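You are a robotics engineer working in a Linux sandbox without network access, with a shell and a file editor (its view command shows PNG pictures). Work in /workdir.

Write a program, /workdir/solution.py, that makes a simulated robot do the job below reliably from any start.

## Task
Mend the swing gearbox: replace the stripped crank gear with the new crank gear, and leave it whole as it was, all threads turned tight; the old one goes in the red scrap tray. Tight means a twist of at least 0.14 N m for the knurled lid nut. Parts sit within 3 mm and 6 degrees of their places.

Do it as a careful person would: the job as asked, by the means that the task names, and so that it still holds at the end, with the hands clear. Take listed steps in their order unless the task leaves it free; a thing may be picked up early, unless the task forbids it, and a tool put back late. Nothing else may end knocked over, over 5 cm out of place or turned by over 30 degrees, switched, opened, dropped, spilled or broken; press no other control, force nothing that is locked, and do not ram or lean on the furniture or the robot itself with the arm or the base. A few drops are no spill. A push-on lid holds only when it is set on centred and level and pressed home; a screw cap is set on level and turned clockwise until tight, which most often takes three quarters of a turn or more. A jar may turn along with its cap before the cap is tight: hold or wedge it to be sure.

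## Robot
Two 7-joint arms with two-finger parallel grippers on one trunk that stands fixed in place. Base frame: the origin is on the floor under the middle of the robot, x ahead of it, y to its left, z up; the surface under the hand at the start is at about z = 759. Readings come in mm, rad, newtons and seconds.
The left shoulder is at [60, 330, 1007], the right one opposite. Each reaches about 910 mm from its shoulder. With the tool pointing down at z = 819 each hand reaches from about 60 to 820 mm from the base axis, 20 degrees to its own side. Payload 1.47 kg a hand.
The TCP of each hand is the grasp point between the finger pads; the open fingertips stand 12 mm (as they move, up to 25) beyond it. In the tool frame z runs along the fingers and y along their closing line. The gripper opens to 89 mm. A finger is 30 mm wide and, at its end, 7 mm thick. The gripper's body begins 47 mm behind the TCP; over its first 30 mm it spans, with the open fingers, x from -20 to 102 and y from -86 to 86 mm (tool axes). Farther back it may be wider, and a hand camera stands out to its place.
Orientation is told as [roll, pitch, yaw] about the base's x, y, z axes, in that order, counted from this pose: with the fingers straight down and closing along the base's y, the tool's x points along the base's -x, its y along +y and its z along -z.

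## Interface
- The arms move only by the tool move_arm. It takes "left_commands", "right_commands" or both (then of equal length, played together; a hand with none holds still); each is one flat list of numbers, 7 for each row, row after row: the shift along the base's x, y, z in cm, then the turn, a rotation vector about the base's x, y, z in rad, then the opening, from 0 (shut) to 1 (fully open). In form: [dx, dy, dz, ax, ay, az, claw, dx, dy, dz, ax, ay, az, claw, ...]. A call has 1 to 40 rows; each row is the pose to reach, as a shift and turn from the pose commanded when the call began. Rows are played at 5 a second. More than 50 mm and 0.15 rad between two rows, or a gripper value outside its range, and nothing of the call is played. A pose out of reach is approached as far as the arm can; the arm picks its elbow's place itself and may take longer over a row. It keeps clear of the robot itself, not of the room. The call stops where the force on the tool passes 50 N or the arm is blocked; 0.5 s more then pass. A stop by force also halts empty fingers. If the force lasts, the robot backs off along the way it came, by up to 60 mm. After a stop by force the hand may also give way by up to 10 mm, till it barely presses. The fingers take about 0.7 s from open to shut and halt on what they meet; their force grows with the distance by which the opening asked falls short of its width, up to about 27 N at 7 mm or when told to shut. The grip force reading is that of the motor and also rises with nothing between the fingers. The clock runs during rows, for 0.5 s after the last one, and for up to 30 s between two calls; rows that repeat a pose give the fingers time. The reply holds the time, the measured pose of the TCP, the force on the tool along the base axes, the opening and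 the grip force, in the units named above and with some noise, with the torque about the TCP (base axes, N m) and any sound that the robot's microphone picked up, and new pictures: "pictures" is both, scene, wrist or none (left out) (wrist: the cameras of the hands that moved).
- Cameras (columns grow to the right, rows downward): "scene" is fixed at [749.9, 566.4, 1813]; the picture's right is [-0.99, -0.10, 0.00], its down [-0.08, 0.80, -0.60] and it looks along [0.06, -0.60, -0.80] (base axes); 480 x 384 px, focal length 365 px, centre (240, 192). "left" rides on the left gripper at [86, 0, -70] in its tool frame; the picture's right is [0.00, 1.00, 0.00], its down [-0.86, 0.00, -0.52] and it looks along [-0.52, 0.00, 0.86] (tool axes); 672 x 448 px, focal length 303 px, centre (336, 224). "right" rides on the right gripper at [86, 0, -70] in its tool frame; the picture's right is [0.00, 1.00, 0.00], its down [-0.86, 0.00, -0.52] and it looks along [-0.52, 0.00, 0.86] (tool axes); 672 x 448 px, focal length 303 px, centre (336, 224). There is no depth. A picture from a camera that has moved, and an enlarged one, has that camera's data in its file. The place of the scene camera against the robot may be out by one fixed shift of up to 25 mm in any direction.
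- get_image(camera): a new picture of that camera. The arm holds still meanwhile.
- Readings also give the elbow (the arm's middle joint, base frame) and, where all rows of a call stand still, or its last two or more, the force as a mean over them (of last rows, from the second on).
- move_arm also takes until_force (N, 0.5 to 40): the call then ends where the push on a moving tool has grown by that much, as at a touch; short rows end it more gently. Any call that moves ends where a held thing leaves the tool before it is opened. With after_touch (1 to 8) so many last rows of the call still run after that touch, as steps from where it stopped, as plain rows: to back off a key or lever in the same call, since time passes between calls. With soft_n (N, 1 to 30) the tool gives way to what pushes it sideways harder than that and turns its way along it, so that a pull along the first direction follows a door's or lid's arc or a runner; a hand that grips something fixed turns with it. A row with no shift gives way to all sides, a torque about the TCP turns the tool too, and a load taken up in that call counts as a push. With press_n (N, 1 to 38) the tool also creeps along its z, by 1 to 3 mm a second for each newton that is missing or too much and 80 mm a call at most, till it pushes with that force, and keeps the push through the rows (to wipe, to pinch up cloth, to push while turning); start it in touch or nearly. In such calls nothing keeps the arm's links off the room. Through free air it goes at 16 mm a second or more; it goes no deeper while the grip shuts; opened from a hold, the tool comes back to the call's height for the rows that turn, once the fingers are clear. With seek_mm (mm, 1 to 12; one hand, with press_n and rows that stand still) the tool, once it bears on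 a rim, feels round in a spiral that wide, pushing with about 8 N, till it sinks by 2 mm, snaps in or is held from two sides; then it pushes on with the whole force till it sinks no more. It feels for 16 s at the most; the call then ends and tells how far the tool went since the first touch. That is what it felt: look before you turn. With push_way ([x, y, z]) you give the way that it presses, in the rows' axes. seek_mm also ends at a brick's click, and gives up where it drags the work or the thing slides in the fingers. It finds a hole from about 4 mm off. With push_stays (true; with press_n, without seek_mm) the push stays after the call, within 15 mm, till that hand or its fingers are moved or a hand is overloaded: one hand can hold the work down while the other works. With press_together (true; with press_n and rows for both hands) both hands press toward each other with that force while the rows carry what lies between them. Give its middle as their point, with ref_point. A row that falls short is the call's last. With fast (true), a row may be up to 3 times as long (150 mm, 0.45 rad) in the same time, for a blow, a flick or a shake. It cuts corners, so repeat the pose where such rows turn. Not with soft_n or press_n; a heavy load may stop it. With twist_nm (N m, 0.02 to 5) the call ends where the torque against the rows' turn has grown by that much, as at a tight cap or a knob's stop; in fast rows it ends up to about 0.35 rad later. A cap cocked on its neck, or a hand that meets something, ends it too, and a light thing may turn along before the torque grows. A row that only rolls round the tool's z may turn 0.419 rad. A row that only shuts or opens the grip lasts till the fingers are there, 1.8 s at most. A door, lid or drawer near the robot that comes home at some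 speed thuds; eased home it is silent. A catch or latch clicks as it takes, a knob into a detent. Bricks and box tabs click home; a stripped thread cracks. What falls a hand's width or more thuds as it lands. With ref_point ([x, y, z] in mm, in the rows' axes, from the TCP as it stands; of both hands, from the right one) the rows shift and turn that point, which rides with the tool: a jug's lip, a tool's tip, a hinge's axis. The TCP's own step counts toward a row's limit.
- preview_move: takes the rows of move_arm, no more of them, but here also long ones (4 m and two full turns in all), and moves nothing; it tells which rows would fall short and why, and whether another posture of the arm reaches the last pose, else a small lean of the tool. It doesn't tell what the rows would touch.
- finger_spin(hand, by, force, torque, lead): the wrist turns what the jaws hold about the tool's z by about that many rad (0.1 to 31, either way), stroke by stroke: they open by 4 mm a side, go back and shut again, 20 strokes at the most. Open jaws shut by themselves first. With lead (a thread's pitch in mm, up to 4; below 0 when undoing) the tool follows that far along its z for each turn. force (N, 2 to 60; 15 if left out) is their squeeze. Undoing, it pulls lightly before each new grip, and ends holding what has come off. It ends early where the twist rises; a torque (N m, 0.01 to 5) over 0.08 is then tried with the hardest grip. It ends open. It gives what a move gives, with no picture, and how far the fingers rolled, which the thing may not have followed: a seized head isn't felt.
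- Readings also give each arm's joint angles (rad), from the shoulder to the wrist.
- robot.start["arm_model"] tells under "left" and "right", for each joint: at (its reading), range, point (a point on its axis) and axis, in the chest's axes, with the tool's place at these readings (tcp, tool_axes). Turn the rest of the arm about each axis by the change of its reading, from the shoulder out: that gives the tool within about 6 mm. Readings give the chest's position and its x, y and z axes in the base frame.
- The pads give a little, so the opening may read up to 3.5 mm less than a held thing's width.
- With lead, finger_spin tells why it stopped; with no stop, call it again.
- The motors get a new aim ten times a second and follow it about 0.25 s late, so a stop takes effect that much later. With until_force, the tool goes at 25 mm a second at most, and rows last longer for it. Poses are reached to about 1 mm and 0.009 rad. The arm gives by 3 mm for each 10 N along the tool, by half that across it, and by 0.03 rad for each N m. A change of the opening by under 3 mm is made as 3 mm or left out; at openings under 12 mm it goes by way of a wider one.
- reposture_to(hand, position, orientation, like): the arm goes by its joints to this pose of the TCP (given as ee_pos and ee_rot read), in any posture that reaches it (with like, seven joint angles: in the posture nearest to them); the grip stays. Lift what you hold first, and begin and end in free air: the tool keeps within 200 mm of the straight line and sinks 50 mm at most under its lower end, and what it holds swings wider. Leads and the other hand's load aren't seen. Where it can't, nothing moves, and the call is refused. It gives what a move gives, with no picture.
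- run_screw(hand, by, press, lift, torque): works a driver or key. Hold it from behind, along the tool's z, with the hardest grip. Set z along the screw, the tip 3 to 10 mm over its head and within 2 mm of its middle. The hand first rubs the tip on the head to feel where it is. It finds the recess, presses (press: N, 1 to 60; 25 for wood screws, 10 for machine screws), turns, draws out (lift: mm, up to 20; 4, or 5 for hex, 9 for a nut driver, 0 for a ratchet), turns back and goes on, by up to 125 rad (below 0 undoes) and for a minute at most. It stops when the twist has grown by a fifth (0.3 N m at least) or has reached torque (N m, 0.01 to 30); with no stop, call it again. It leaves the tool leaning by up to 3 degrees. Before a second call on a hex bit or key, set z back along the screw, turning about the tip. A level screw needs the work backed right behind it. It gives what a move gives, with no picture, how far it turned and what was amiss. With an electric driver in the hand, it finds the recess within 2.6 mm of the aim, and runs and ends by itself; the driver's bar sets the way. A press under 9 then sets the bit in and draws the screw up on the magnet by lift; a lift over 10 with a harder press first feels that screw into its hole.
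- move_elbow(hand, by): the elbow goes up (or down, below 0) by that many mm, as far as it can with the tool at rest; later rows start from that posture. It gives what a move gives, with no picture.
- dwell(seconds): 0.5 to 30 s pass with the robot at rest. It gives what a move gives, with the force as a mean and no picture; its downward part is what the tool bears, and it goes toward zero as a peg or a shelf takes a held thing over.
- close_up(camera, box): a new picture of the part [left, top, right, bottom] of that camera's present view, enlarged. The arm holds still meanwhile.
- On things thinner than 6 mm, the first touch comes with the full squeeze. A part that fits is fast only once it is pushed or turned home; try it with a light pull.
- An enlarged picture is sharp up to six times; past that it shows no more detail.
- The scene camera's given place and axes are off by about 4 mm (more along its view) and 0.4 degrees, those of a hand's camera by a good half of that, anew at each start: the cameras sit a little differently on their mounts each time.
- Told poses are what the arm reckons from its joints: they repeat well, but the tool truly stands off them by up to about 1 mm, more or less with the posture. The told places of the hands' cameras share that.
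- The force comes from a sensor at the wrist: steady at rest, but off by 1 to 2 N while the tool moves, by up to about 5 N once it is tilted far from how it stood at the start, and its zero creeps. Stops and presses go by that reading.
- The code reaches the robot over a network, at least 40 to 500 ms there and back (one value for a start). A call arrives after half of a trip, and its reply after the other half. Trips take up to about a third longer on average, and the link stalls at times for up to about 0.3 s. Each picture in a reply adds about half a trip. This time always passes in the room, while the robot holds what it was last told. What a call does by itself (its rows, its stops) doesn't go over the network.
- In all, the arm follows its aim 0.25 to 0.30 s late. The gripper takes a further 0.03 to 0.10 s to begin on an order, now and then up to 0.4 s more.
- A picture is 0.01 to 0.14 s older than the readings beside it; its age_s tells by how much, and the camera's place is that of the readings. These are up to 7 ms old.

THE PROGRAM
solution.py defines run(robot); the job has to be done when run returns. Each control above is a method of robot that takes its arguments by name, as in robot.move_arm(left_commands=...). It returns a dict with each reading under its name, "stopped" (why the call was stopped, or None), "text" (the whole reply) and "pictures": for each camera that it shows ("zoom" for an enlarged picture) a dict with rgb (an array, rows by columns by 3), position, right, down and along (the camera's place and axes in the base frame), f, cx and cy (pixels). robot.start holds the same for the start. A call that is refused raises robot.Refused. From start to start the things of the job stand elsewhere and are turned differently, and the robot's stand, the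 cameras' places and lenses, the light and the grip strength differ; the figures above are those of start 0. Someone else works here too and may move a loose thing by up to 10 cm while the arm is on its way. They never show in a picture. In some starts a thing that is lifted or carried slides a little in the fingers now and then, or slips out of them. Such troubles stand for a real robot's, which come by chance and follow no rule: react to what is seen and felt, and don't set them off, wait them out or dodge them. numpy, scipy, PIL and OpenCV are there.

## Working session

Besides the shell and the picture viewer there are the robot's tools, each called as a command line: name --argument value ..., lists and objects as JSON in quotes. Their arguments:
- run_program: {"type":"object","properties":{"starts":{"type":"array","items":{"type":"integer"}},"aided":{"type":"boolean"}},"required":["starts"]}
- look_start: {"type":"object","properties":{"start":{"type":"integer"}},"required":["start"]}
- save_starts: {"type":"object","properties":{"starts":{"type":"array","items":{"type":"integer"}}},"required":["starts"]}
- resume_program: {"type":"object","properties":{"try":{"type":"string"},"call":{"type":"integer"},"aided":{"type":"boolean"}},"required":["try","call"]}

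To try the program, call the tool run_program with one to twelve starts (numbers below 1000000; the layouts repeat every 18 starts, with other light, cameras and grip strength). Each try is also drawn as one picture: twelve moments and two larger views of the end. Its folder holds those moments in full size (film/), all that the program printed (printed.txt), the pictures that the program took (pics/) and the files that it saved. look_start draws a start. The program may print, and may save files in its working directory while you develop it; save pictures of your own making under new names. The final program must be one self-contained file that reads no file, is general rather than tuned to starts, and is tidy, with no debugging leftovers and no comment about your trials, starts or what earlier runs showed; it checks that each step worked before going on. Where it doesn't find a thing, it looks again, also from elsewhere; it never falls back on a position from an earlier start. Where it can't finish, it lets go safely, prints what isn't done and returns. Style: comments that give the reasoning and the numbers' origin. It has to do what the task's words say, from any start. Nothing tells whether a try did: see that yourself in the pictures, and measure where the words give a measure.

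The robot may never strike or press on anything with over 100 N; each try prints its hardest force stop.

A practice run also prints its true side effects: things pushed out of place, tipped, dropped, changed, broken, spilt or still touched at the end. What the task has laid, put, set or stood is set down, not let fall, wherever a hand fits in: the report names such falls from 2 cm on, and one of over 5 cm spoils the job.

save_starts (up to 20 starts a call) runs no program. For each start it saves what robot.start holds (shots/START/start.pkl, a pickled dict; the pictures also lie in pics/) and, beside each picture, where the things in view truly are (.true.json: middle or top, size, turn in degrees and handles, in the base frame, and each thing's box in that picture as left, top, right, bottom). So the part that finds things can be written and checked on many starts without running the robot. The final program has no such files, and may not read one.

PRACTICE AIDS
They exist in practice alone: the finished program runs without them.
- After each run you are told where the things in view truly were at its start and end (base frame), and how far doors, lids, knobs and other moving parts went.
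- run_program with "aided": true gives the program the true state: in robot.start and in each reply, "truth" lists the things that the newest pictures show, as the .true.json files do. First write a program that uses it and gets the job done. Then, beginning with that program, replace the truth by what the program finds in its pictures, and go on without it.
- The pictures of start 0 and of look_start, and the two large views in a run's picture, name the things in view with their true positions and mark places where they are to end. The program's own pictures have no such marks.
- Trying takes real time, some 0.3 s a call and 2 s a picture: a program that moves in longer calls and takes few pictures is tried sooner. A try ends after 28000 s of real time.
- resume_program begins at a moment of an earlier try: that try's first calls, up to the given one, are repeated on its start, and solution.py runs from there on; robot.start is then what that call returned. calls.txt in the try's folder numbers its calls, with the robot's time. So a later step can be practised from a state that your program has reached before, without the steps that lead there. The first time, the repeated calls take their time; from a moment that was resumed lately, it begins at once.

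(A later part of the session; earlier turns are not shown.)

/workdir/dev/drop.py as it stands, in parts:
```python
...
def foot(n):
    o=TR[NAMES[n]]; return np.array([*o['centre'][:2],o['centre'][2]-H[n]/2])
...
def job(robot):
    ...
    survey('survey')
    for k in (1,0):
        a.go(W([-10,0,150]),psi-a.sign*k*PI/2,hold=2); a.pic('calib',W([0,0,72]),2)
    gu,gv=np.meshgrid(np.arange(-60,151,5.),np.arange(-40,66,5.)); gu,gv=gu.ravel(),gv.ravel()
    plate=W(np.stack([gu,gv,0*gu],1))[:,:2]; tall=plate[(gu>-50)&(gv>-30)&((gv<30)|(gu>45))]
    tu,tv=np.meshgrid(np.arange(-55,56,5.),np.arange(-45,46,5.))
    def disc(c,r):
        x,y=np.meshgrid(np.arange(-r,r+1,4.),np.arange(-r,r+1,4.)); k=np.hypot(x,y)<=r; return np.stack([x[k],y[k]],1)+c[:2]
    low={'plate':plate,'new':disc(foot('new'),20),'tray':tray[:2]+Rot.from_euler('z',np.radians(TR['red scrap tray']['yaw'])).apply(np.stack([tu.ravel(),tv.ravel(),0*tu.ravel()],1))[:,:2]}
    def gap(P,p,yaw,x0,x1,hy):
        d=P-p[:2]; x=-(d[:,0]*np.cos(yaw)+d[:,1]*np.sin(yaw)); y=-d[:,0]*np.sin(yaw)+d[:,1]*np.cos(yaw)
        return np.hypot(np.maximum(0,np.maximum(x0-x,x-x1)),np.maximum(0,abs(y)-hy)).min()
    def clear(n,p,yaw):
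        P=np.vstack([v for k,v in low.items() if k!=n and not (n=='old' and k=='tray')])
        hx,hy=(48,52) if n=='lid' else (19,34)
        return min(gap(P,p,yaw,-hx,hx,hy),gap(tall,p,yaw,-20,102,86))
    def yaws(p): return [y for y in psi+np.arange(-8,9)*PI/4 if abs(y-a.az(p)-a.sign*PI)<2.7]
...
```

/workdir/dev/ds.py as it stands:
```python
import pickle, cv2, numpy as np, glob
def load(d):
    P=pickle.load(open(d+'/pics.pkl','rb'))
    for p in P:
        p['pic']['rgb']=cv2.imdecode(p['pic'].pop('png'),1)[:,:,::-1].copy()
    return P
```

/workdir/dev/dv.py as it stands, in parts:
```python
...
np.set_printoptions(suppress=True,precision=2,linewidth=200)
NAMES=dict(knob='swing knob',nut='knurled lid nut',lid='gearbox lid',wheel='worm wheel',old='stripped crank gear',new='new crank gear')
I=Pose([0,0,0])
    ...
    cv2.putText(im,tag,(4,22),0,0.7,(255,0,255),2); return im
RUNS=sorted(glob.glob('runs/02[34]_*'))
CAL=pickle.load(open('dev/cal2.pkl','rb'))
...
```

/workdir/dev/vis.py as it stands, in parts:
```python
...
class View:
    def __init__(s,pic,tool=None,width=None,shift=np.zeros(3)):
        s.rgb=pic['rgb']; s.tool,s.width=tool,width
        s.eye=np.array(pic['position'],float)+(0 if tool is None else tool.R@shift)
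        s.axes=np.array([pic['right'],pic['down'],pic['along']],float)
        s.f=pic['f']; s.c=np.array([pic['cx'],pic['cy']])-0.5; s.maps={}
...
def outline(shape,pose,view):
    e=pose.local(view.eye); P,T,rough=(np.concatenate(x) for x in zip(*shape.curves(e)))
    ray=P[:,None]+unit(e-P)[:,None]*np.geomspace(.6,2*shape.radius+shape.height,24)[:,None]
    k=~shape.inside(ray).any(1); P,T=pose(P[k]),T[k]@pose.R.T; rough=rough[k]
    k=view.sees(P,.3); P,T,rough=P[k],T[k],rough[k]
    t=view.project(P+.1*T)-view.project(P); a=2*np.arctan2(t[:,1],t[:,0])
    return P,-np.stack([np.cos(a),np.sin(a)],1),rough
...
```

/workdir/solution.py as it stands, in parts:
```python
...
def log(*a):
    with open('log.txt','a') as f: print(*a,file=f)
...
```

View /workdir/v/a.png

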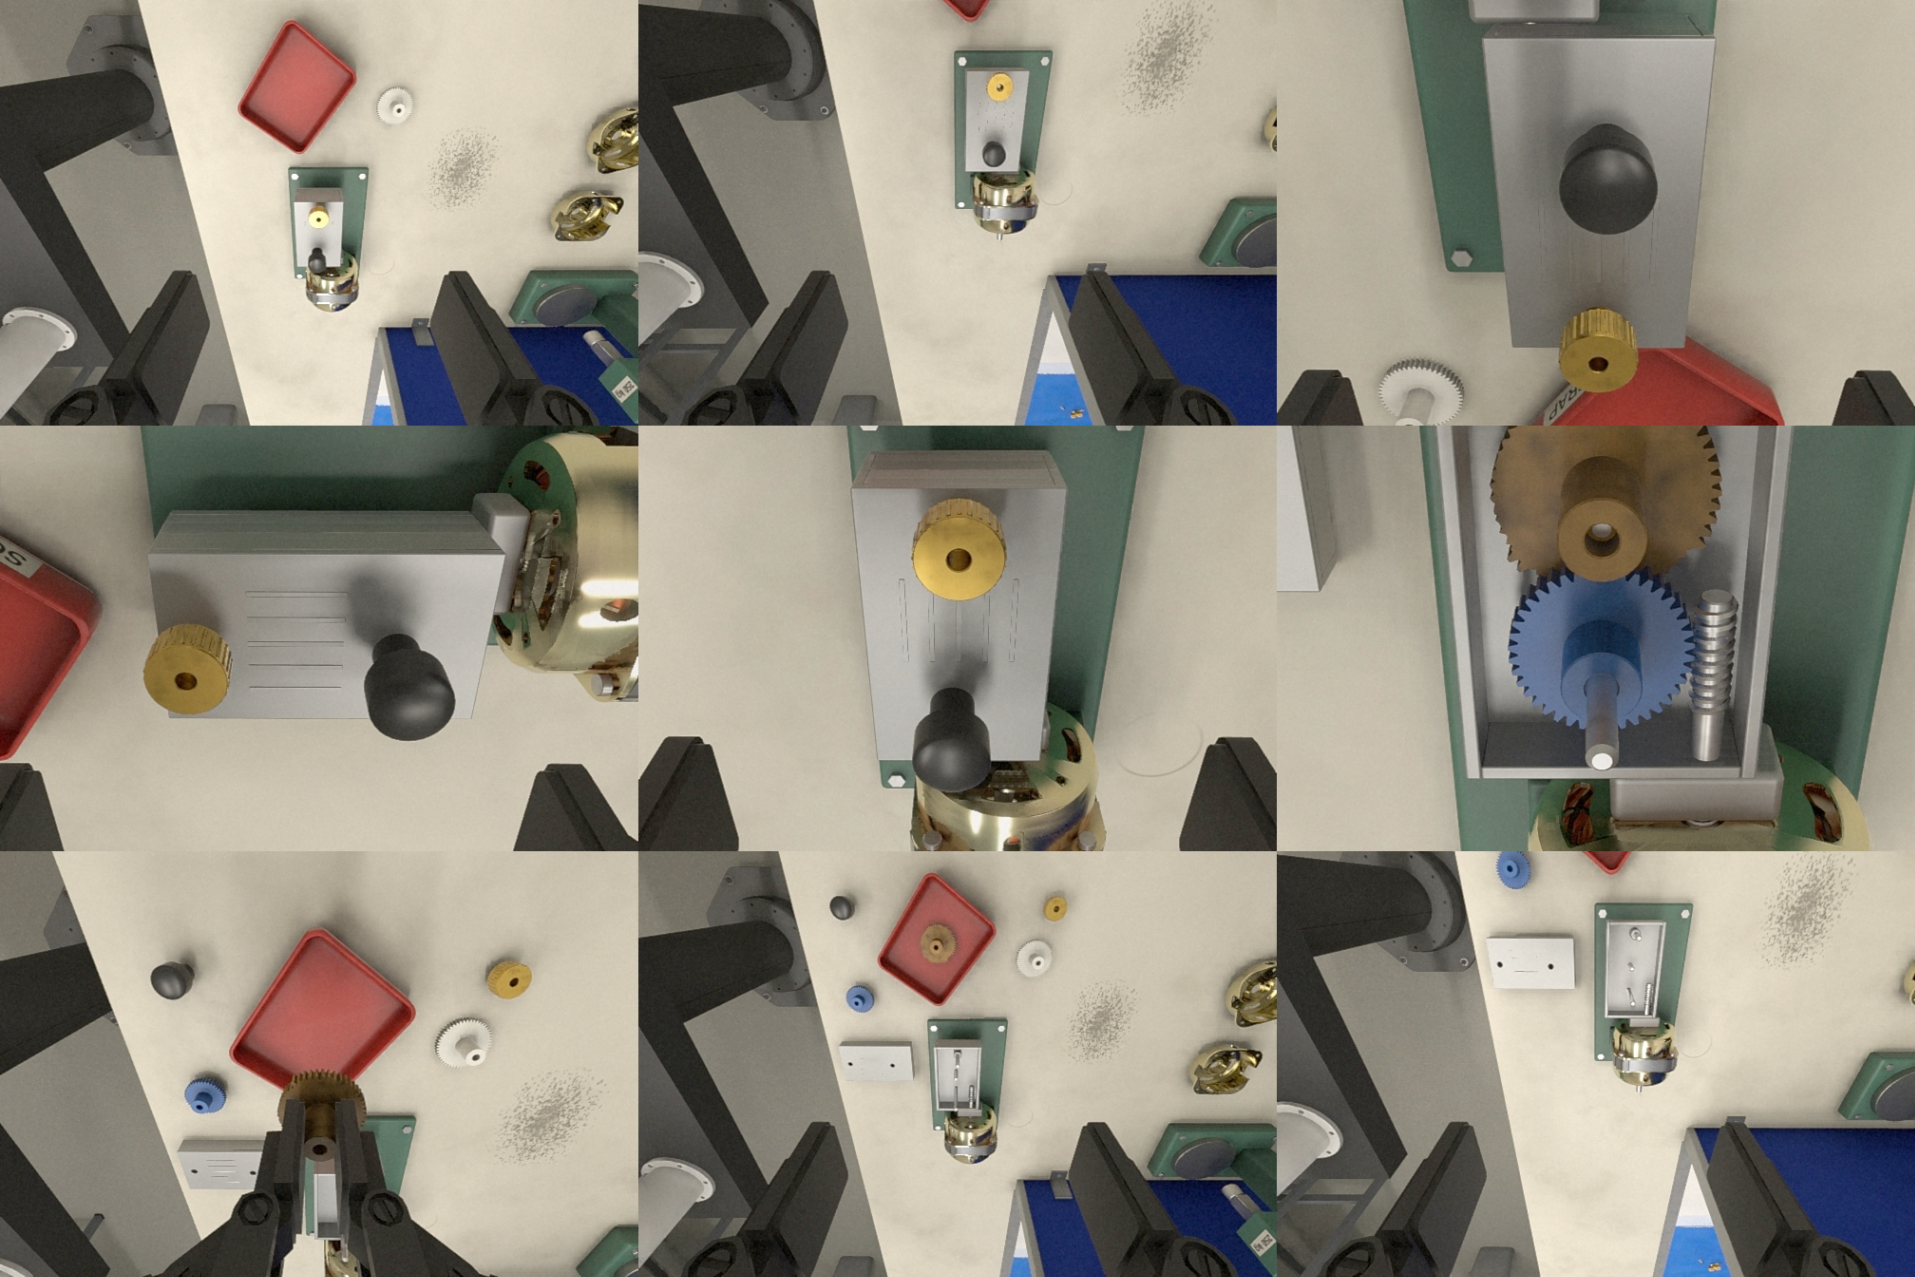

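```bash
mkdir -p /workdir/src; cd /workdir/src; cat > a_geometry.py <<'EOF'
"""Mend the swing gearbox: replace its stripped crank gear.

The order is that of the leaflet on the bench: knob, nut, lid, worm wheel and stripped gear come
off, the stripped gear goes into the red tray, then new gear, wheel, lid, nut and knob go on.

One arm does the work. Its hand camera finds each part by fitting the part's outline to the edges
and colours in the pictures. A part is looked at again on the way to every grip, watched while it
is carried and checked once it is fitted. One that was moved or has fallen is searched for, stood
upright within reach (by either arm) and then taken as usual.

Lengths are in mm, angles in rad, forces in N.
"""
import functools
import re

import cv2
import numpy as np
from scipy import ndimage
from scipy.spatial.transform import Rotation


class Setback(Exception):
    """A step did not work, but can be tried again after a new look."""


class Stuck(Exception):
    """The job cannot go on."""


# ---------------------------------------------------------------------------------------------
# Geometry
# ---------------------------------------------------------------------------------------------

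PI = np.pi
X, Y, UP = np.eye(3)
DOWN = np.diag([-1., 1., -1.])  # the tool's axes at zero roll, pitch and yaw


def length(v):
    return np.linalg.norm(v, axis=-1)


def unit(v):
    return v / np.maximum(length(v), 1e-9)[..., None]


def wrap(angle):
    return (angle + PI) % (2 * PI) - PI


def turn(axis, angle=1.):
    """Matrices of turns by angle about axis; without an angle, axis is a rotation vector."""
    vectors = np.asarray(axis, float) * np.asarray(angle, float)[..., None]
    return Rotation.from_rotvec(vectors.reshape(-1, 3)).as_matrix().reshape(vectors.shape + (3,))


def swing(a, b):
    """Rotation vector of the shortest turn from direction a to direction b."""
    return unit(np.cross(a, b)) * np.arccos(np.clip((a * b).sum(-1), -1, 1))[..., None]


def grid(*axes):
    return np.stack(np.meshgrid(*axes, indexing='ij'), -1).reshape(-1, len(axes))


def around(count):
    return np.arange(count) * 2 * PI / count


def peaks(points, scores, apart, count):
    """Indices of the best scoring points that lie at least this far apart."""
    scores, found = np.array(scores, float), []
    while len(found) < count and np.isfinite(scores).any():
        found.append(np.argmax(scores))
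        scores[length(points - points[found[-1]]) < apart] = -np.inf
    return found


class Pose:
    """A place p and axes R (as columns), or an array of such poses."""

    def __init__(self, p, R=np.eye(3)):
        p = np.asarray(p, float)
        shape = np.broadcast_shapes(p.shape[:-1], R.shape[:-2])
        self.p, self.R = np.broadcast_to(p, shape + (3,)), np.broadcast_to(R, shape + (3, 3))

    def __call__(self, points):
        """Carries a point, or a list of points, from this frame to the outer one."""
        points = np.asarray(points, float)
        if points.ndim == 1:
            return self.p + self.R @ points
        return self.p[..., None, :] + points @ self.R.swapaxes(-1, -2)

    def local(self, points):
        return (points - self.p) @ self.R

    def __mul__(self, other):
        return Pose(self.p + (self.R @ other.p[..., None])[..., 0], self.R @ other.R)

    def __add__(self, shift):
        return Pose(self.p + shift, self.R)

    def __getitem__(self, index):
        return Pose(self.p[index], self.R[index])

    def inverse(self):
        R = self.R.swapaxes(-1, -2)
        return Pose(-(R @ self.p[..., None])[..., 0], R)

    def about(self, point, R):
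        """This pose given the axes R, while its own point stays where it is."""
        return Pose(self(point) - R @ point, R)

    @property
    def axis(self):
        return self.R[..., 2]

    @property
    def tilt(self):
        return np.arccos(np.clip(self.R[..., 2, 2], -1, 1))

    @property
    def heading(self):
        return np.arctan2(self.R[..., 1, 0], self.R[..., 0, 0])


def circle(radius, z, step, centre=(0, 0)):
    """Points along a level circle, and its direction at each."""
    angles = around(max(10, int(2 * PI * radius / step)))
    x, y = np.cos(angles), np.sin(angles)
    points = np.stack([centre[0] + radius * x, centre[1] + radius * y, z + 0 * x], 1)
    return points, np.stack([-y, x, 0 * x], 1)


def line(a, b, step):
    """Points along a line, and its direction at each."""
    a, b = np.array(a, float), np.array(b, float)
    count = max(1, int(length(b - a) / step))
    share = (np.arange(count)[:, None] + .5) / count
    return a + share * (b - a), np.tile(unit(b - a), (count, 1))


def skin(low, high, step):
    """Points all over the faces of a block, its corners among them."""
    points = grid(*(np.linspace(a, b, int(np.ceil((b - a) / step)) + 1)
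                    for a, b in zip(low, high)))
    return points[((points == low) | (points == high)).any(1)]


class Round:
    """A turned part: its profile (radius, height) from the foot up, the rims that show as edges
    from any side, and the radii at which it has teeth."""

    step = 1.2
    grain = 2.  # pitch of a search for it: its outline still catches an edge half that far off

    def __init__(self, profile, rims, teeth=()):
        self.profile = np.array([(0, 0), *profile, (0, profile[-1][1])], float)
        self.rims, self.teeth = rims, teeth
        self.radius, self.height = self.profile.max(0)
        self.middle = UP * self.height / 2
        rings = [a + share * (b - a) for a, b in zip(self.profile, self.profile[1:])
                 for share in np.arange(0, 1, 2.5 / length(b - a))]
        self.points = np.vstack([circle(r, z, 2.5)[0] for r, z in rings])
        # Turned over about its widest part, it looks much the same from above.
        waist = self.profile[self.profile[:, 0] > self.radius - 1, 1].mean()
        self.twins = [Pose(UP * 2 * waist, turn(Y, PI))]

    def covers(self, points):
        radii, heights = self.profile.T
        limit = np.interp(points[..., 2], heights + 1e-4 * np.arange(len(heights)), radii)
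        return length(points[..., :2]) < limit - .15

    blocks = covers

    def curves(self, eye):
        """The rims and the silhouette as seen from eye: points, directions, toothed or not."""
        found = [(*circle(r, z, self.step * (1 if r > 4 else .6)), r) for r, z in self.rims]
        distance, bearing = max(length(eye[:2]), 1e-6), np.arctan2(eye[1], eye[0])
        below = PI
        for (r0, z0), (r1, z1) in zip(self.profile, self.profile[1:]):
            # This band of the surface faces the eye within `half` to each side of its bearing.
            offset = r0 * (z1 - z0) + (r1 - r0) * (eye[2] - z0)
            half = np.arccos(np.clip(offset / max(distance * (z1 - z0), 1e-6), -1, 1))
            if 0 < half < PI:
                for angle in (bearing - half, bearing + half):
                    out = turn(UP, angle) @ X
                    found.append((*line(r0 * out + z0 * UP, r1 * out + z1 * UP, self.step), r0))
            if r0 > 0 and (r0, z0) not in self.rims:
                points, ways = circle(r0, z0, self.step)
                aside = np.arccos(np.clip(points[:, :2] @ eye[:2] / r0 / distance, -1, 1))
                brink = (aside < half) != (aside < below)
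                found.append((points[brink], ways[brink], r0))
            below = half
        return [(points, ways, r in self.teeth) for points, ways, r in found]


class Shell:
    """A thin-walled box, open at its top (a tray) or at its foot (a lid)."""

    step = 3.
    grain = 5.

    def __init__(self, size, wall, open_top, holes=()):
        self.size, self.wall, self.open_top, self.holes = np.array(size, float), wall, open_top, holes
        self.radius, self.height = length(self.size[:2]) / 2, size[2]
        self.middle = UP * self.height / 2
        points = skin(self.middle - self.size / 2, self.middle + self.size / 2, 3)
        self.points = points[~self.hollow(points)]
        # Turned over or end for end, only its holes tell the difference.
        self.twins = [Pose([0, 0, 0]).about(self.middle, turn(axis, PI)) for axis in (X, Y, UP)]

    def hollow(self, points):
        depth = points[..., 2] if self.open_top else self.height - points[..., 2]
        within = (np.abs(points[..., :2]) < self.size[:2] / 2 - self.wall).all(-1)
        return within & (depth > self.wall)

    def covers(self, points):
        return (np.abs(points - self.middle) < self.size / 2 - .15).all(-1)

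    def blocks(self, points):
        return self.covers(points) & ~self.hollow(points)

    def curves(self, eye):
        """Its twelve edges, and its holes, sampled densely to give them weight."""
        corners = np.array([[1, 1, 0], [-1, 1, 0], [-1, -1, 0], [1, -1, 0]]) * self.size / 2
        rise = self.height * UP
        found = [line(a, b, self.step) for p, q in zip(corners, np.roll(corners, 1, 0))
                 for a, b in ((p, q), (p + rise, q + rise), (p, p + rise))]
        face = self.height - (self.wall + .4 if eye[2] < self.height else 0)
        found += [circle(r, face, .7, (x, y)) for x, y, r in self.holes]
        return [(points, ways, False) for points, ways in found]


# ---------------------------------------------------------------------------------------------
# The things of the job
#
# Sizes and places within the gearbox were measured on it with the hand camera. The gearbox frame
# has its origin on the bench under the middle of the lid, x from the nut toward the motor, z up.
# A part's own frame has its origin in the middle of its foot.
# ---------------------------------------------------------------------------------------------

class Thing:
    """Something to find. Its colour names an entry of COLOURS, its bulk is a rough radius."""

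    def __init__(self, name, colour, bulk, shape):
        self.name, self.colour, self.bulk, self.shape = name, colour, bulk, shape


class Part(Thing):
    """A part of the gearbox.

    seat: where its foot sits in the gearbox. pin: the height of its foot where it meets its pin.
    grip: for the plain grip from above, the TCP's height over the foot, the opening that fits
    into the gearbox beforehand, and the width held.
    holds: where else the pads can bear: a point, the closing line and the width.
    """

    def __init__(self, name, colour, bulk, shape, seat, pin, grip, holds):
        super().__init__(name, colour, bulk, shape)
        self.seat, self.pin, self.holds = np.array(seat, float), pin, holds
        self.grip_height, self.opening, self.width = grip


def crank_gear(name, colour, radius):
    shape = Round([(radius, 0), (radius, 5.8), (6.8, 5.8), (6.8, 26)],
                  [(radius, 0), (radius, 5.8), (6.8, 5.8), (6.8, 26), (2.9, 26), (2.9, 0)],
                  teeth=[radius])
    return Part(name, colour, 15, shape, seat=(-6, -2, 40), pin=61, grip=(38, 28, 13),
                holds=[((0, 0, 19), Y, 13), ((0, 0, 2.9), Y, 40.5)])


KNOB = Part('knob', 'black', 10,
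            Round([(7, 0), (7, 12), (11, 15), (11, 25.4), (9.9, 27), (3, 28)], [(7, 0), (2.7, 0)]),
            seat=(21, -2, 74), pin=87, grip=(35, 40, 22), holds=[((0, 0, 20.5), Y, 22)])
NUT = Part('lid nut', 'brass', 10,
           Round([(6, 0), (6, 7.5), (11, 7.5), (10.75, 20)],
                 [(6, 0), (11, 7.5), (10.75, 20), (2.95, 20), (2.95, 0)]),
           seat=(-37, 0, 72), pin=81, grip=(32, 36, 21.3), holds=[((0, 0, 13.8), Y, 21.3)])
LID = Part('lid', 'grey', 32,
           Shell((96, 56, 16), 2.4, False, holes=[(-37, 0, 3.2), (21, -2, 3.2)]),
           seat=(0, 0, 56), pin=75, grip=(26, 72, 56),
           holds=[((x, 0, 8), Y, 56) for x in (0, -36, 36)]
           + [((x, y, 8), UP, 16) for x, y in ((0, -24), (0, 24), (-44, 0), (44, 0))])
WHEEL = Part('worm wheel', 'blue', 13,
             Round([(7, 0), (7, 8), (16.5, 8), (16.5, 13.6), (6.7, 13.6), (6.7, 26)],
                   [(7, 0), (16.5, 8), (16.5, 13.6), (6.7, 13.6), (6.7, 26), (2.9, 26), (2.9, 0)],
                   teeth=[7, 16.5]),
             seat=(21, -2, 40), pin=87, grip=(42.5, 28, 13),
             holds=[((0, 0, 21), Y, 13), ((0, 0, 10.8), Y, 34)])
OLD_GEAR = crank_gear('stripped crank gear', 'brown', 19.9)
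NEW_GEAR = crank_gear('new crank gear', 'white', 19.5)
TRAY = Thing('scrap tray', 'red', 40, Shell((110, 90, 25), 3, True))
TRAY_FLOOR = 4

# What stays of the gearbox, as blocks (x from, x to, y from, y to, top); later ones win.
HOUSING = [(-62, 130, -40, 63, 9),  # base plate with its bolts
           (-48, 48, -28, 28, 56), (-45, 45, -25, 25, 40),  # walls and floor of the box
           (8, 45, 13, 22, 55),  # worm
           (48, 62, -2, 36, 68), (62, 130, -22, 56, 95), (130, 150, 12, 22, 56)]  # motor
PINS = [(-37, 0, 81), (-6, -2, 61), (21, -2, 87)]  # stud, crank pin and long shaft, 5 mm thick

# Mean and spread of each colour as (log brightness, log red/green, log blue/green). They are
# taken relative to the bench top, which cancels a camera's gain and colour cast.
COLOURS = {'bench': ((-.05, 0, 0), (.25, .012, .018)),
           'black': ((-1.2, -.02, .05), (.35, .05, .06)),
           'brass': ((-.35, .17, -.6), (.45, .07, .18)),
           'grey': ((-.1, -.033, .085), (.35, .02, .025)),
           'blue': ((-.7, -.32, .5), (.45, .13, .15)),
           'brown': ((-.7, .24, -.34), (.35, .05, .08)),
           'white': ((0, -.017, .04), (.22, .012, .015)),
           'green': ((-.8, -.24, -.02), (.4, .07, .04)),
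           'red': ((-.75, .75, .04), (.45, .2, .09))}


# ---------------------------------------------------------------------------------------------
# The hand, in the tool frame
# ---------------------------------------------------------------------------------------------

OPEN = 88.7


def fingertip(opening):
    """How far the fingertips stand beyond the TCP; they move on arcs (measured by touch)."""
    return np.interp(opening, [0, 12, 30, 40, 56, 66, 89], [24.3, 25.3, 25.1, 24.1, 22, 19.8, 12.3])


def finger_blocks(opening):
    """Opposite corners of the blocks of the finger on the +y side, as the hand camera sees it."""
    inner, tip = opening / 2, fingertip(opening)
    return np.array([[[-14, inner, tip - 50], [14, inner + 9, tip]],
                     [[-10, inner, tip - 50], [10, inner + 12.5, tip - 18]],
                     [[-15, inner, tip - 58], [15, inner + 20, tip - 39]],
                     [[-15, inner, -60], [15, inner + 42, tip - 52]]])


@functools.lru_cache(None)
def hand_points(opening):
    """Points all over the fingers, the gripper's body, the camera and the wrist."""
    finger = [skin(*block, step) for block, step in zip(finger_blocks(opening), (5, 10, 15, 20))]
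    body = [skin((-20, -50, -77), (20, 50, -47), 20), skin((20, -25, -100), (102, 25, -47), 20),
            skin((-48, -55, -290), (48, 55, -77), 40)]
    return np.vstack(finger + [points * [1, -1, 1] for points in finger] + body)


class OpenJaws:
    """The edges of the fully open fingers that their camera sees."""

    radius, height, middle = 55, 0, np.zeros(3)
    edges = [((13, 53.65, 11.2), (13, 53.65, -3.8), 1), ((13, 53, 12.16), (13, 48.6, 12.16), .4),
             ((9, 44.4, 9.48), (-10, 44.4, 9.48), 2), ((-13.93, 44.4, 8), (-13.93, 44.4, -22), 2),
             ((10, 56.96, -7), (10, 56.96, -26), 2)]

    def blocks(self, points):
        return np.zeros(points.shape[:-1], bool)

    def curves(self, eye):
        return [(points * side, ways * side, False) for side in ([1, 1, 1], [1, -1, 1])
                for points, ways in (line(*edge) for edge in self.edges)]


def hand_axes(yaw, lean=np.zeros(3)):
    """The tool's axes when it is turned by yaw and then leant by a level rotation vector."""
    return turn(lean) @ turn(UP, yaw) @ DOWN


def yaw_and_lean(tool):
    lean = swing(-UP, tool.axis)
    return Pose(tool.p, turn(-lean) @ tool.R @ DOWN).heading, lean


EOF
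cat > b_vision.py <<'EOF'
# ---------------------------------------------------------------------------------------------
# Seeing
# ---------------------------------------------------------------------------------------------

def bench_colour(rgb):
    """The log colour of the bench top: the commonest hue among a wide picture's bright pixels."""
    logs = np.log(cv2.blur(rgb, (5, 5))[::4, ::4].reshape(-1, 3) + 6.)
    logs = logs[logs.mean(1) >= np.percentile(logs.mean(1), 60)]
    hues = logs[:, [0, 2]] - logs[:, 1:2]
    near = np.ones(len(hues), bool)
    for radius in (.08, .04, .03, .02):
        nearer = np.abs(hues - np.median(hues[near], 0)).max(1) < radius
        near = nearer if nearer.any() else near
    return np.median(logs[near], 0)


class View:
    """A picture with its camera. A hand's picture also knows where the fingers are in it."""

    def __init__(self, picture, white, tool=None, opening=None, shift=np.zeros(3)):
        self.rgb, self.white, self.tool, self.opening = picture['rgb'], white, tool, opening
        self.eye = np.array(picture['position'], float) + (0 if tool is None else tool.R @ shift)
        self.axes = np.array([picture['right'], picture['down'], picture['along']], float)
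        self.focal, self.centre = picture['f'], np.array([picture['cx'], picture['cy']]) - .5
        self.edge_maps = {}

    def project(self, points):
        seen = (points - self.eye) @ self.axes.T
        return self.centre + self.focal * seen[..., :2] / np.maximum(seen[..., 2:], 1)

    def scale(self, point):
        """Pixels to a millimetre at this point."""
        return self.focal / length(point - self.eye)

    def sample(self, image, points):
        """Values of an image where these points show; zero outside of it."""
        pixels = self.project(points).astype(np.float32).reshape(-1, 1, 2)
        chunks = np.array_split(pixels, len(pixels) // 32000 + 1)  # remap's limit is 2 ** 15
        values = [cv2.remap(image, chunk.reshape(1, -1, 2), None, cv2.INTER_LINEAR)[0]
                  for chunk in chunks]
        return np.concatenate(values).reshape(points.shape[:-1] + image.shape[2:])

    def sees(self, points, margin):
        """Which points are in the picture, and by this margin clear of the fingers."""
        pixels = self.project(points)
        seen = (pixels > 2).all(-1) & (pixels < np.array(self.rgb.shape[1::-1]) - 3).all(-1)
        if self.tool is not None:
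            eye = self.tool.local(self.eye)
            rays = self.tool.local(points) - eye + 1e-6
            rays[..., 1] = np.abs(rays[..., 1])
            for low, high in finger_blocks(self.opening):
                a, b = (low - margin - eye) / rays, (high + margin - eye) / rays
                seen &= np.minimum(a, b).max(-1) > np.minimum(np.maximum(a, b).min(-1), 1)
        return seen

    def edges(self, blur):
        """The direction of the edges (as a vector at twice its angle) at a blur in pixels.

        Contrast is divided out down to the grain of the picture, so that the faint outline of the
        white gear on the pale bench counts as much as that of the black knob."""
        level = max(0, round(2 * np.log2(blur)))
        if level not in self.edge_maps:
            blur = 2 ** (level / 2)
            opponents = np.float32([[.33, 1.4, -.8], [.34, -1.4, -.8], [.33, 0, 1.6]])
            logs = cv2.GaussianBlur(np.log(self.rgb + np.float32(12)) @ opponents, (0, 0), blur)
            dx, dy = (cv2.Sobel(logs, -1, *order) * (blur / 8) for order in ((1, 0), (0, 1)))
            xx, yy, xy = (dx * dx).sum(2), (dy * dy).sum(2), (dx * dy).sum(2)
            energy = (xx + yy + cv2.GaussianBlur(xx + yy, (0, 0), 2.5 * blur)) / 2 + .015 ** 2
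            self.edge_maps[level] = np.dstack([xx - yy, 2 * xy]) / energy[..., None]
        return self.edge_maps[level]

    @functools.cached_property
    def colours(self):
        """For each of COLOURS, the chance at each pixel that it is that colour."""
        smooth = cv2.GaussianBlur(np.float32(self.rgb), (0, 0), max(1, self.focal / 500))
        logs = np.log(smooth + 6) - np.float32(self.white)
        tones = np.dstack([logs.mean(2), logs[..., 0] - logs[..., 1], logs[..., 2] - logs[..., 1]])
        likeness = {}
        for name, (mean, spread) in COLOURS.items():
            distance = (((tones - np.float32(mean)) / np.float32(spread)) ** 2).sum(2)
            # Long tails allow for gloss and shade.
            likeness[name] = (1 + distance / 8) ** -5.5 / np.float32(np.prod(spread))
        total = sum(likeness.values()) + 8  # the constant stands for all other colours
        return {name: value / total for name, value in likeness.items()}


class Outline:
    """The edges of a shape that a view should show, if the shape stands about at this pose."""

    def __init__(self, shape, pose, view):
        eye = pose.local(view.eye)
        curves = shape.curves(eye)
        points, ways = (np.vstack([curve[i] for curve in curves]) for i in (0, 1))
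        toothed = np.concatenate([np.full(len(curve[0]), curve[2]) for curve in curves])
        steps = np.geomspace(.6, 2 * shape.radius + shape.height, 24)[:, None]
        seen = ~shape.blocks(points[:, None] + unit(eye - points)[:, None] * steps).any(1)
        seen &= view.sees(pose(points), .3)
        self.points, self.toothed, self.view = points[seen], toothed[seen], view
        along = view.project(pose(self.points + .1 * ways[seen])) - view.project(pose(self.points))
        angles = 2 * np.arctan2(along[:, 1], along[:, 0])
        self.normals = -np.stack([np.cos(angles), np.sin(angles)], 1)
        self.scale = view.scale(pose(shape.middle))

    def response(self, poses, blur):
        """For each pose, the summed strength of edges that run the right way (blur in mm)."""
        total = np.zeros(len(poses.p))
        # Teeth make a smooth edge only at a blur of about their own size.
        for which, width in ((~self.toothed, blur), (self.toothed, max(blur, .8))):
            if which.any():
                edges = self.view.edges(width * self.scale)
                found = self.view.sample(edges, poses(self.points[which]))
                total += (found * self.normals[which]).sum((1, 2))
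        return total


def edge_score(outlines, poses, blur):
    """About 1 where the whole outline lies on edges; a few points alone can't score that."""
    count = sum(len(outline.points) for outline in outlines)
    return sum(outline.response(poses, blur) for outline in outlines) / max(count, 40)


def colour_score(thing, pose, views, shifts):
    """How much more of the thing's colour lies within its silhouette than round it (-1 to 1)."""
    shape, total = thing.shape, 0
    size = np.hypot(shape.radius, shape.height / 2)
    across = np.linspace(-1.2 * size, 1.2 * size, 17)
    for view in views:
        sight = unit(pose.local(view.eye) - shape.middle)
        side = unit(np.cross(sight, [.6, .8, .01]))
        screen = shape.middle + grid(across, across) @ np.array([side, np.cross(sight, side)])
        within = shape.covers(screen[:, None] + np.linspace(-size, size, 21)[:, None] * sight).any(1)
        border = ndimage.binary_dilation(within.reshape(17, 17), np.ones((3, 3))).ravel() & ~within
        seen = view.sees(pose(screen), 0)
        within, border = within & seen, border & seen
        weights = within / max(within.sum(), 5) - border / max(border.sum(), 5)
        if weights.any():
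            points = (pose + shifts)(screen[weights != 0])
            total = total + view.sample(view.colours[thing.colour], points) @ weights[weights != 0]
    return total / len(views)


def refine(shape, pose, views, spread, blurs):
    """Moves a pose onto the edges, from coarse blur to fine, by the cross-entropy method.

    spread tells how far it is likely to be off: along the base's axes, then about its own."""
    spread = np.array(spread, float)
    free = spread > 0
    travel = (spread * np.repeat([1, .7 * shape.radius + 5], 3))[free]

    def moved(samples):
        change = np.zeros(samples.shape[:-1] + (6,))
        change[..., free] = samples * spread[free]
        return pose.about(shape.middle, pose.R @ turn(change[..., 3:])) + change[..., :3]

    random = np.random.default_rng(0)
    weights = np.log(21 / np.arange(1, 21))
    weights /= weights.sum()
    mean, scatter = np.zeros(free.sum()), 0
    for blur in blurs:
        outlines = [Outline(shape, moved(mean), view) for view in views]
        scatter = scatter + np.diag(np.minimum(1.5 * blur / travel, 1) ** 2)
        for _ in range(5):
            samples = random.multivariate_normal(mean, scatter, 200)
            # Going one spread away from the guess has to gain about 1 % of a perfect score.
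            merit = 60 * edge_score(outlines, moved(samples), blur) - (samples ** 2).sum(1) / 2
            best = samples[np.argsort(-merit)[:len(weights)]]
            scatter, mean = ((best - mean).T * weights) @ (best - mean), weights @ best
    return moved(mean)


def judge(thing, pose, views):
    """Edge and colour score together: near 2 for a thing in full view, near 0 for bare bench."""
    outlines = [Outline(thing.shape, pose, view) for view in views]
    edges = edge_score(outlines, pose[None], .25)
    return float((edges + colour_score(thing, pose, views, np.zeros((1, 3))))[0])


def fit(thing, views, guesses, reach, spread, keep=1):
    """Tries each guessed pose at all shifts within reach, and refines the best few that differ."""
    shape, grain = thing.shape, thing.shape.grain
    shifts = grain * grid(*(np.arange(-(far // grain), far // grain + 1) for far in reach))
    poses, scores = [], []
    for guess in guesses:
        outlines = [Outline(shape, guess, view) for view in views]
        score = edge_score(outlines, guess + shifts, .65 * grain)
        score += colour_score(thing, guess, views, shifts)
        poses.append(guess + shifts[np.argmax(score)])
        scores.append(score.max())
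    # Poses differ by their axis and, for a box, by the line of its long side.
    traits = [np.append(pose.axis, np.outer(pose.R[:, 0], pose.R[:, 0]) * isinstance(shape, Shell))
              for pose in poses]
    blurs = np.geomspace(.6 * grain, .2, 4)
    return [refine(shape, poses[i], views, spread, blurs)
            for i in peaks(np.array(traits), scores, .45, keep)]


def recognise(thing, views, middle, floor_gap):
    """The pose of a thing that lies any way up about at this point, and its score.

    floor_gap tells how far a pose would hover over what is under it, or sink into it."""
    shape, boxy = thing.shape, isinstance(thing.shape, Shell)
    count = 70 if boxy else 200  # directions spread evenly by the golden angle, 24 or 14 deg apart
    ups = turn(UP, 2.39996 * np.arange(count)) @ turn(Y, np.arccos(np.linspace(1, -1, count)))
    guesses = [Pose(middle - up @ shape.middle, up @ turn(UP, spin))
               for up in ups for spin in (around(24)[:12] if boxy else [0])]

    def merit(pose):
        doubt = np.clip((abs(floor_gap(pose)) - 3) * .03, 0, .3)
        return judge(thing, pose, views) - doubt

    size = 2 * shape.grain
    best = max(fit(thing, views, guesses, [size] * 3, [size] * 3 + [.3, .3, .3 * boxy], keep=8),
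               key=merit)
    best = max((refine(shape, pose, views, [2, 2, 2, .1, .1, .1 * boxy], (.8, .4, .2))
                for pose in [best] + [best * twin for twin in shape.twins]), key=merit)
    return best, judge(thing, best, views)


def blobs(thing, views, centre, reach, floor, count):
    """Likely places of a thing's middle: spots of its colour and size on which the views agree."""
    across = np.arange(-reach, reach + 1, thing.bulk / 4)
    heights = np.arange(8, 105, min(thing.bulk / 2, 8))  # it may lie on top of the gearbox
    points = grid(centre[0] + across, centre[1] + across, floor + heights)
    total = witnesses = 0
    for view in views:
        chance, size = view.colours[thing.colour], thing.bulk * view.scale(centre)
        spot, surround = (cv2.GaussianBlur(chance, (0, 0), k * size) for k in (.5, 1.6))
        seen = view.sees(points, 3)
        total, witnesses = total + view.sample(spot - surround, points) * seen, witnesses + seen
    # One view alone is worth less and leaves the height open: then the lowest place is taken.
    scores = total / np.maximum(witnesses, 1.33) - .0005 * (points[:, 2] - floor)
    return [points[i] for i in peaks(points * [1, 1, .3], scores, 2 * thing.bulk, count)]


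def find_gearbox(views, centre, reach, floors, pitch):
    """The rough pose of the whole gearbox from its pattern of colours, and a score up to 1."""
    along = np.arange(-50, 121, 24)
    pattern = [('green', 3, np.vstack([grid(along, [-33, 55], [8]), grid([-55], [-20, 10, 40], [8])])),
               ('bench', 1, np.vstack([grid(along, [-58, 81], [0]), grid([-80], [-20, 10, 40], [0])])),
               ('grey', 1, grid([-14, 0, 40], [-16, 16], [72])),
               ('brass', 1.5, grid([-37], [0], [84, 90])), ('black', 1, grid([21], [-2], [92, 100]))]
    chances = [{colour: cv2.GaussianBlur(view.colours[colour], (0, 0), pitch / 2 * view.scale(centre))
                for colour, _, _ in pattern} for view in views]
    across = np.arange(-reach, reach + 1, pitch)
    places = grid(centre[0] + across, centre[1] + across, floors)
    # Only places with some green near them are worth the whole pattern.
    green = sum(view.sample(cv2.GaussianBlur(chance['green'], (0, 0), 40 * view.scale(centre)), places)
                for view, chance in zip(views, chances))
    places = places[np.argsort(-green)[:2500]]
    found = []
    for yaw in around(int(400 / pitch)):
        poses = Pose(places, turn(UP, yaw))
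        score = sum(weight * view.sample(chance[colour], poses(points)).mean(1)
                    for view, chance in zip(views, chances) for colour, weight, points in pattern)
        found.append((poses[np.argmax(score)], score.max() / 7.5 / len(views)))
    return max(found, key=lambda pair: pair[1])


def camera_shift(pictures, tool):
    """How far a hand camera sits from its told place (tool frame), judged by the open fingers.

    The brightest value of each pixel over several pictures leaves the black fingers on a light
    ground. tool is the pose at the first picture."""
    view = View(dict(pictures[0], rgb=np.max([picture['rgb'] for picture in pictures], 0)), None)
    jaws, across = OpenJaws(), np.arange(-6, 6.1, .75)
    shifts = grid(across, across, np.arange(-16, 16.1, 1.6)) @ view.axes
    scores = edge_score([Outline(jaws, tool, view)], tool + shifts, 1)
    fits = [refine(jaws, tool + shifts[i], [view], [2, 2, 2, 0, 0, 0], (.6, .35))
            for i in peaks(shifts, scores, 3, 3)]
    best = max(fits, key=lambda pose: edge_score([Outline(jaws, pose, view)], pose[None], .35)[0])
    return -tool.local(best.p)


EOF
cd ..; cat > dev/nv.py <<'EOF'
import sys,glob,time,json,pickle; sys.path.insert(0,'dev')
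from ds import load; from mont import mont
import os
for f in sorted(glob.glob('src/[a-z]_*.py')): exec(compile(open(f).read(),f,'exec'))
np.set_printoptions(suppress=True,precision=2,linewidth=200)
PARTS=dict(knob=KNOB,nut=NUT,lid=LID,wheel=WHEEL,old=OLD_GEAR,new=NEW_GEAR,tray=TRAY)
NAMES=dict(knob='swing knob',nut='knurled lid nut',lid='gearbox lid',wheel='worm wheel',old='stripped crank gear',new='new crank gear',tray='red scrap tray')
def tool_of(pos,rot): return Pose(pos,Rotation.from_euler('xyz',rot).as_matrix()@DOWN)
def tool(p): return tool_of(p['pos'],p['rot'])
def tr(p,n):
    o=[o for o in p['truth'] if o['name']==NAMES[n]]; return o[0] if o else None
def truth(p,n):
    o=tr(p,n)
    return o and Pose(np.array(o['centre'])-PARTS[n].shape.middle,turn(UP,np.radians(o['yaw'])))
RUNS=sorted(glob.glob('runs/02[34]_*'))
def setup(d):
    P=load(d); C=[p for p in P if p['tag']=='survey']
    shift=camera_shift([p['pic'] for p in C],tool(C[0])); white=bench_colour(C[0]['pic']['rgb'])
    return P,(lambda p:View(p['pic'],white,tool(p),p['width'],shift)),shift
def draw(v,items,tag='',gam=.6):
    im=(255*(v.rgb[:,:,::-1]/255.)**gam).astype('u1').copy()
    for s,q in items:
        for x in v.project(q(Outline(s,q,v).points)): cv2.circle(im,(int(round(x[0]*16)),int(round(x[1]*16))),16,(0,0,255),-1,cv2.LINE_AA,4)
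    cv2.putText(im,tag,(4,22),0,0.7,(255,0,255),2); return im
EOF
cat > /tmp/t1.py <<'EOF'
exec(open('dev/nv.py').read())
for i in range(18):
    s=pickle.load(open('shots/%d/start.pkl'%i,'rb')); T={'truth':sum((json.load(open('shots/%d/pics/000_%s.true.json'%(i,c)))['things'] for c in ('scene','left','right')),[])}
    V=[View(s['pictures'][h],bench_colour(s['pictures'][h]['rgb']),tool_of(s[h+'_ee_pos'],s[h+'_ee_rot']),s[h+'_width']) for h in ('left','right')]
    V.append(View(s['pictures']['scene'],bench_colour(s['pictures']['scene']['rgb'])))
    g=truth(T,'lid')+(-56*UP); out=[]
    for W in (V[:2],V):
        t=time.time(); q,sc=find_gearbox(W,np.array([550,0,759.]),700,759+np.arange(-75,76,25),12)
        out+=[q.p-g.p,round(np.degrees(wrap(q.heading-g.heading))),round(float(sc),2),round(time.time()-t,1)]
    b=[blobs(PARTS[n],V[:2],q.p,260,q.p[2],3) for n in ('new','tray')]
    print(i,*out,[int(length((x-tr(T,'new')['centre'])[:2])) for x in b[0]],[int(length((x-tr(T,'tray')['centre'])[:2])) for x in b[1]])
EOF
python3 /tmp/t1.py
```

```text
0 [-4.  2.  0.] 3 0.5 0.7 [-4.  2.  0.] 3 0.44 0.7 [6, 32, 322] [24, 56, 74]
1 [8. 6. 0.] 3 0.46 0.7 [-4. -6.  0.] 3 0.44 0.8 [7, 86, 116] [25, 57, 101]
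2 [0. 2. 0.] 3 0.6 0.6 [0. 2. 0.] 3 0.54 0.7 [13, 73, 112] [37, 43, 65]
3 [0. 4. 0.] 3 0.58 0.6 [0. 4. 0.] 3 0.44 0.8 [10, 68, 178] [25, 58, 62]
4 [ 20.  -6. -25.] 3 0.47 0.6 [-4. -6.  0.] 3 0.45 0.8 [13, 56, 87] [5, 77, 123]
5 [3. 3. 0.] 1 0.6 0.6 [3. 3. 0.] 1 0.52 0.7 [12, 17, 75] [22, 57, 68]
6 [-4.  2.  0.] 3 0.55 0.6 [8. 2. 0.] 3 0.48 0.6 [11, 25, 18] [15, 75, 69]
7 [-2.  4.  0.] 3 0.54 0.6 [10. -8.  0.] 3 0.5 0.7 [15, 108, 14] [27, 53, 75]
8 [-4.  2.  0.] 3 0.53 0.6 [-4.  2.  0.] 3 0.56 0.7 [9, 34, 142] [20, 59, 76]
9 [ 18.   4. -25.] 3 0.35 0.6 [6. 4. 0.] 3 0.38 0.7 [7, 144, 30] [24, 67, 113]
10 [3. 6. 0.] 1 0.6 0.6 [ 3. -6.  0.] 1 0.48 0.7 [10, 27, 434] [26, 54, 98]
11 [-2. -8.  0.] 3 0.5 0.6 [-2. -8.  0.] 3 0.5 0.7 [11, 31, 60] [28, 52, 68]
12 [ 20.   6. -25.] 3 0.45 0.6 [-4. -6.  0.] 3 0.47 0.7 [5, 437, 33] [15, 65, 79]
13 [-4. -8.  0.] 3 0.43 0.6 [-4. -8.  0.] 3 0.42 0.8 [264, 260, 18] [26, 56, 78]
14 [0. 4. 0.] 3 0.61 0.7 [0. 4. 0.] 3 0.45 0.8 [8, 36, 141] [21, 73, 58]
15 [-6.  4.  0.] 3 0.48 0.6 [-6.  4.  0.] 3 0.51 0.7 [93, 229, 14] [30, 61, 53]
16 [ 0. -4.  0.] 3 0.6 0.7 [ 0. -4.  0.] 3 0.59 0.8 [9, 28, 256] [13, 85, 67]
17 [-2. -4.  0.] 3 0.55 0.6 [-2. -4.  0.] 3 0.54 0.7 [10, 54, 321] [26, 92, 54]
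```

```bash
cd /workdir; sed -i "s/TRAY = Thing('scrap tray', 'red', 40,/TRAY = Thing('scrap tray', 'red', 55,/" src/a_geometry.py; cat > /tmp/t2.py <<'EOF'
exec(open('dev/nv.py').read())
for d in RUNS:
    P,vw,shift=setup(d); S=[vw(p) for p in P if p['tag']=='survey']; C=[vw(p) for p in P if p['tag']=='calib']
    g=truth(P[0],'lid')+(-56*UP); t=time.time()
    q,sc=find_gearbox(S,g.p+[9,-7,0],40,759+3+np.arange(-40,41,8),5)
    out=[q.p-g.p,round(np.degrees(wrap(q.heading-g.heading))),round(float(sc),2)]
    for n in ('knob','nut'):
        part=PARTS[n]; x=fit(part,C,[Pose(q(part.seat))],[12,12,16],[3,3,3,0,0,0])[0]
        out+=[x.p-g(part.seat),round(judge(part,x,C),2)]
    b=blobs(TRAY,S,q.p,260,759,1)[0]; T=truth(P[0],'tray') or truth(P[1],'tray')
    x=max(fit(TRAY,S,[Pose([b[0],b[1],759],turn(UP,a)) for a in around(36)[:18]],[30,30,0],[8,8,0,0,0,.15],keep=2),key=lambda x:judge(TRAY,x,S))
    N=tr(P[0],'new') or tr(P[1],'new')
    print(d[5:],*out,'tray',int(length((b-T.p)[:2])),(x.p-T.p)[:2],round(np.degrees(wrap(2*(x.heading-T.heading))/2),1),round(judge(TRAY,x,S),2),'new',N and [int(length((x-N['centre'])[:2])) for x in blobs(NEW_GEAR,S,q.p,300,759,3)],round(time.time()-t,1))
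EOF
python3 /tmp/t2.py
```

```text
023_start0 [-1.  3. -5.] 0 0.77 [ 0.02 -1.23  0.45] 1.16 [-1.77 -0.89  0.62] 1.16 tray 12 [0.89 2.06] -0.8 1.52 new [9, 15, 464] 3.4
023_start1 [  4.   3. -13.] -5 0.68 [-0.   -0.47  0.02] 1.54 [ 0.14 -0.11 -0.26] 1.56 tray 8 [0.84 4.69] -1.0 1.59 new [9, 19, 453] 3.3
023_start3 [-1.  3. -5.] 4 0.74 [-0.58  0.48  2.16] 1.35 [-0.46  0.49  1.73] 1.47 tray 9 [0.72 1.26] 0.9 1.24 new [10, 20, 479] 3.1
023_start4 [ -6.  -2. -13.] 0 0.71 [ 0.   -0.83 -0.51] 1.41 [ 0.23 -0.08 -1.83] 1.41 tray 6 [0.52 0.81] -0.5 1.32 new [9, 34, 399] 3.0
023_start6 [ -1.   3. -13.] 0 0.77 [-0.6  -2.14  1.21] 1.16 [-1.18 -1.24 -0.73] 1.14 tray 8 [0.98 1.59] 0.2 1.4 new [12, 20, 46] 3.1
023_start7 [-6.  3. -5.] 0 0.72 [-1.06 -0.76 -0.26] 1.81 [-0.95 -0.01 -0.66] 1.57 tray 26 [-2.3   0.24] 0.5 1.6 new [12, 23, 369] 3.3
024_start10 [ -1.   3. -13.] -4 0.7 [0.46 0.39 0.35] 1.69 [ 0.26  0.93 -0.23] 1.6 tray 9 [-2.24  2.78] -1.5 1.15 new [10, 22, 485] 3.3
024_start11 [ 4.  3. -5.] -5 0.65 [-0.17  0.25  1.47] 1.77 [-0.1   0.35  0.9 ] 1.55 tray 3 [0.46 2.23] -0.5 1.51 new [11, 23, 563] 3.2
024_start12 [  4.   3. -13.] -5 0.66 [ 0.04 -0.72  0.68] 1.35 [ 0.15 -0.29 -0.35] 1.41 tray 9 [0.41 3.5 ] 1.1 1.32 new [7, 17, 472] 2.8
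024_start13 [-1.  3. -5.] 0 0.76 [ 0.86  0.83 -0.13] 1.49 [ 0.69  0.98 -0.52] 1.53 tray 3 [2.58 1.47] -0.8 1.51 new [8, 21, 291] 3.8
024_start14 [-1.  3. -5.] 0 0.74 [0.09 0.02 2.25] 1.17 [-0.86 -0.14  1.36] 1.24 tray 8 [ 0.56 -0.33] -0.2 1.36 new [11, 19, 459] 3.7
024_start15 [ 4.  3. -5.] -5 0.79 [-0.05 -0.52  1.4 ] 1.78 [-0.29 -0.24  1.19] 1.57 tray 7 [-0.26  2.7 ] -1.0 1.31 new [10, 16, 387] 3.4
024_start16 [  4.   3. -13.] -5 0.7 [ 0.19 -0.69 -0.46] 1.84 [ 0.04  0.18 -0.98] 1.54 tray 10 [-0.71  3.75] 1.2 1.15 new [9, 30, 277] 3.5
024_start17 [ 4.  3. -5.] -5 0.62 [-0.05 -0.63  1.02] 1.8 [-0.22 -0.12  0.59] 1.48 tray 6 [0.44 0.08] 0.3 1.33 new [9, 21, 257] 3.9
024_start20 [-1.  3. -5.] 0 0.72 [ 0.37 -1.37  1.13] 1.65 [ 0.07 -0.78  0.33] 1.45 tray 7 [ 1.27 -0.82] 0.4 1.43 new [13, 102, 25] 3.6
024_start23 [-6.  3. -5.] 0 0.75 [-0.71  0.67  2.67] 1.46 [-0.65  0.14  2.33] 1.51 tray 11 [0.55 0.87] 0.3 1.38 new [12, 21, 37] 3.6
024_start8 [ -1.   3. -13.] 0 0.77 [-1.33 -0.57  1.22] 1.16 [-0.83 -0.32  0.72] 1.28 tray 3 [-0.18  0.84] 0.3 1.26 new [9, 24, 434] 3.9
024_start9 [ 4.  3. -5.] -5 0.73 [-0.   -0.6  -0.14] 1.73 [-0.13  0.04 -0.43] 1.6 tray 6 [0.94 3.65] 0.1 1.51 new [8, 13, 473] 3.8
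```

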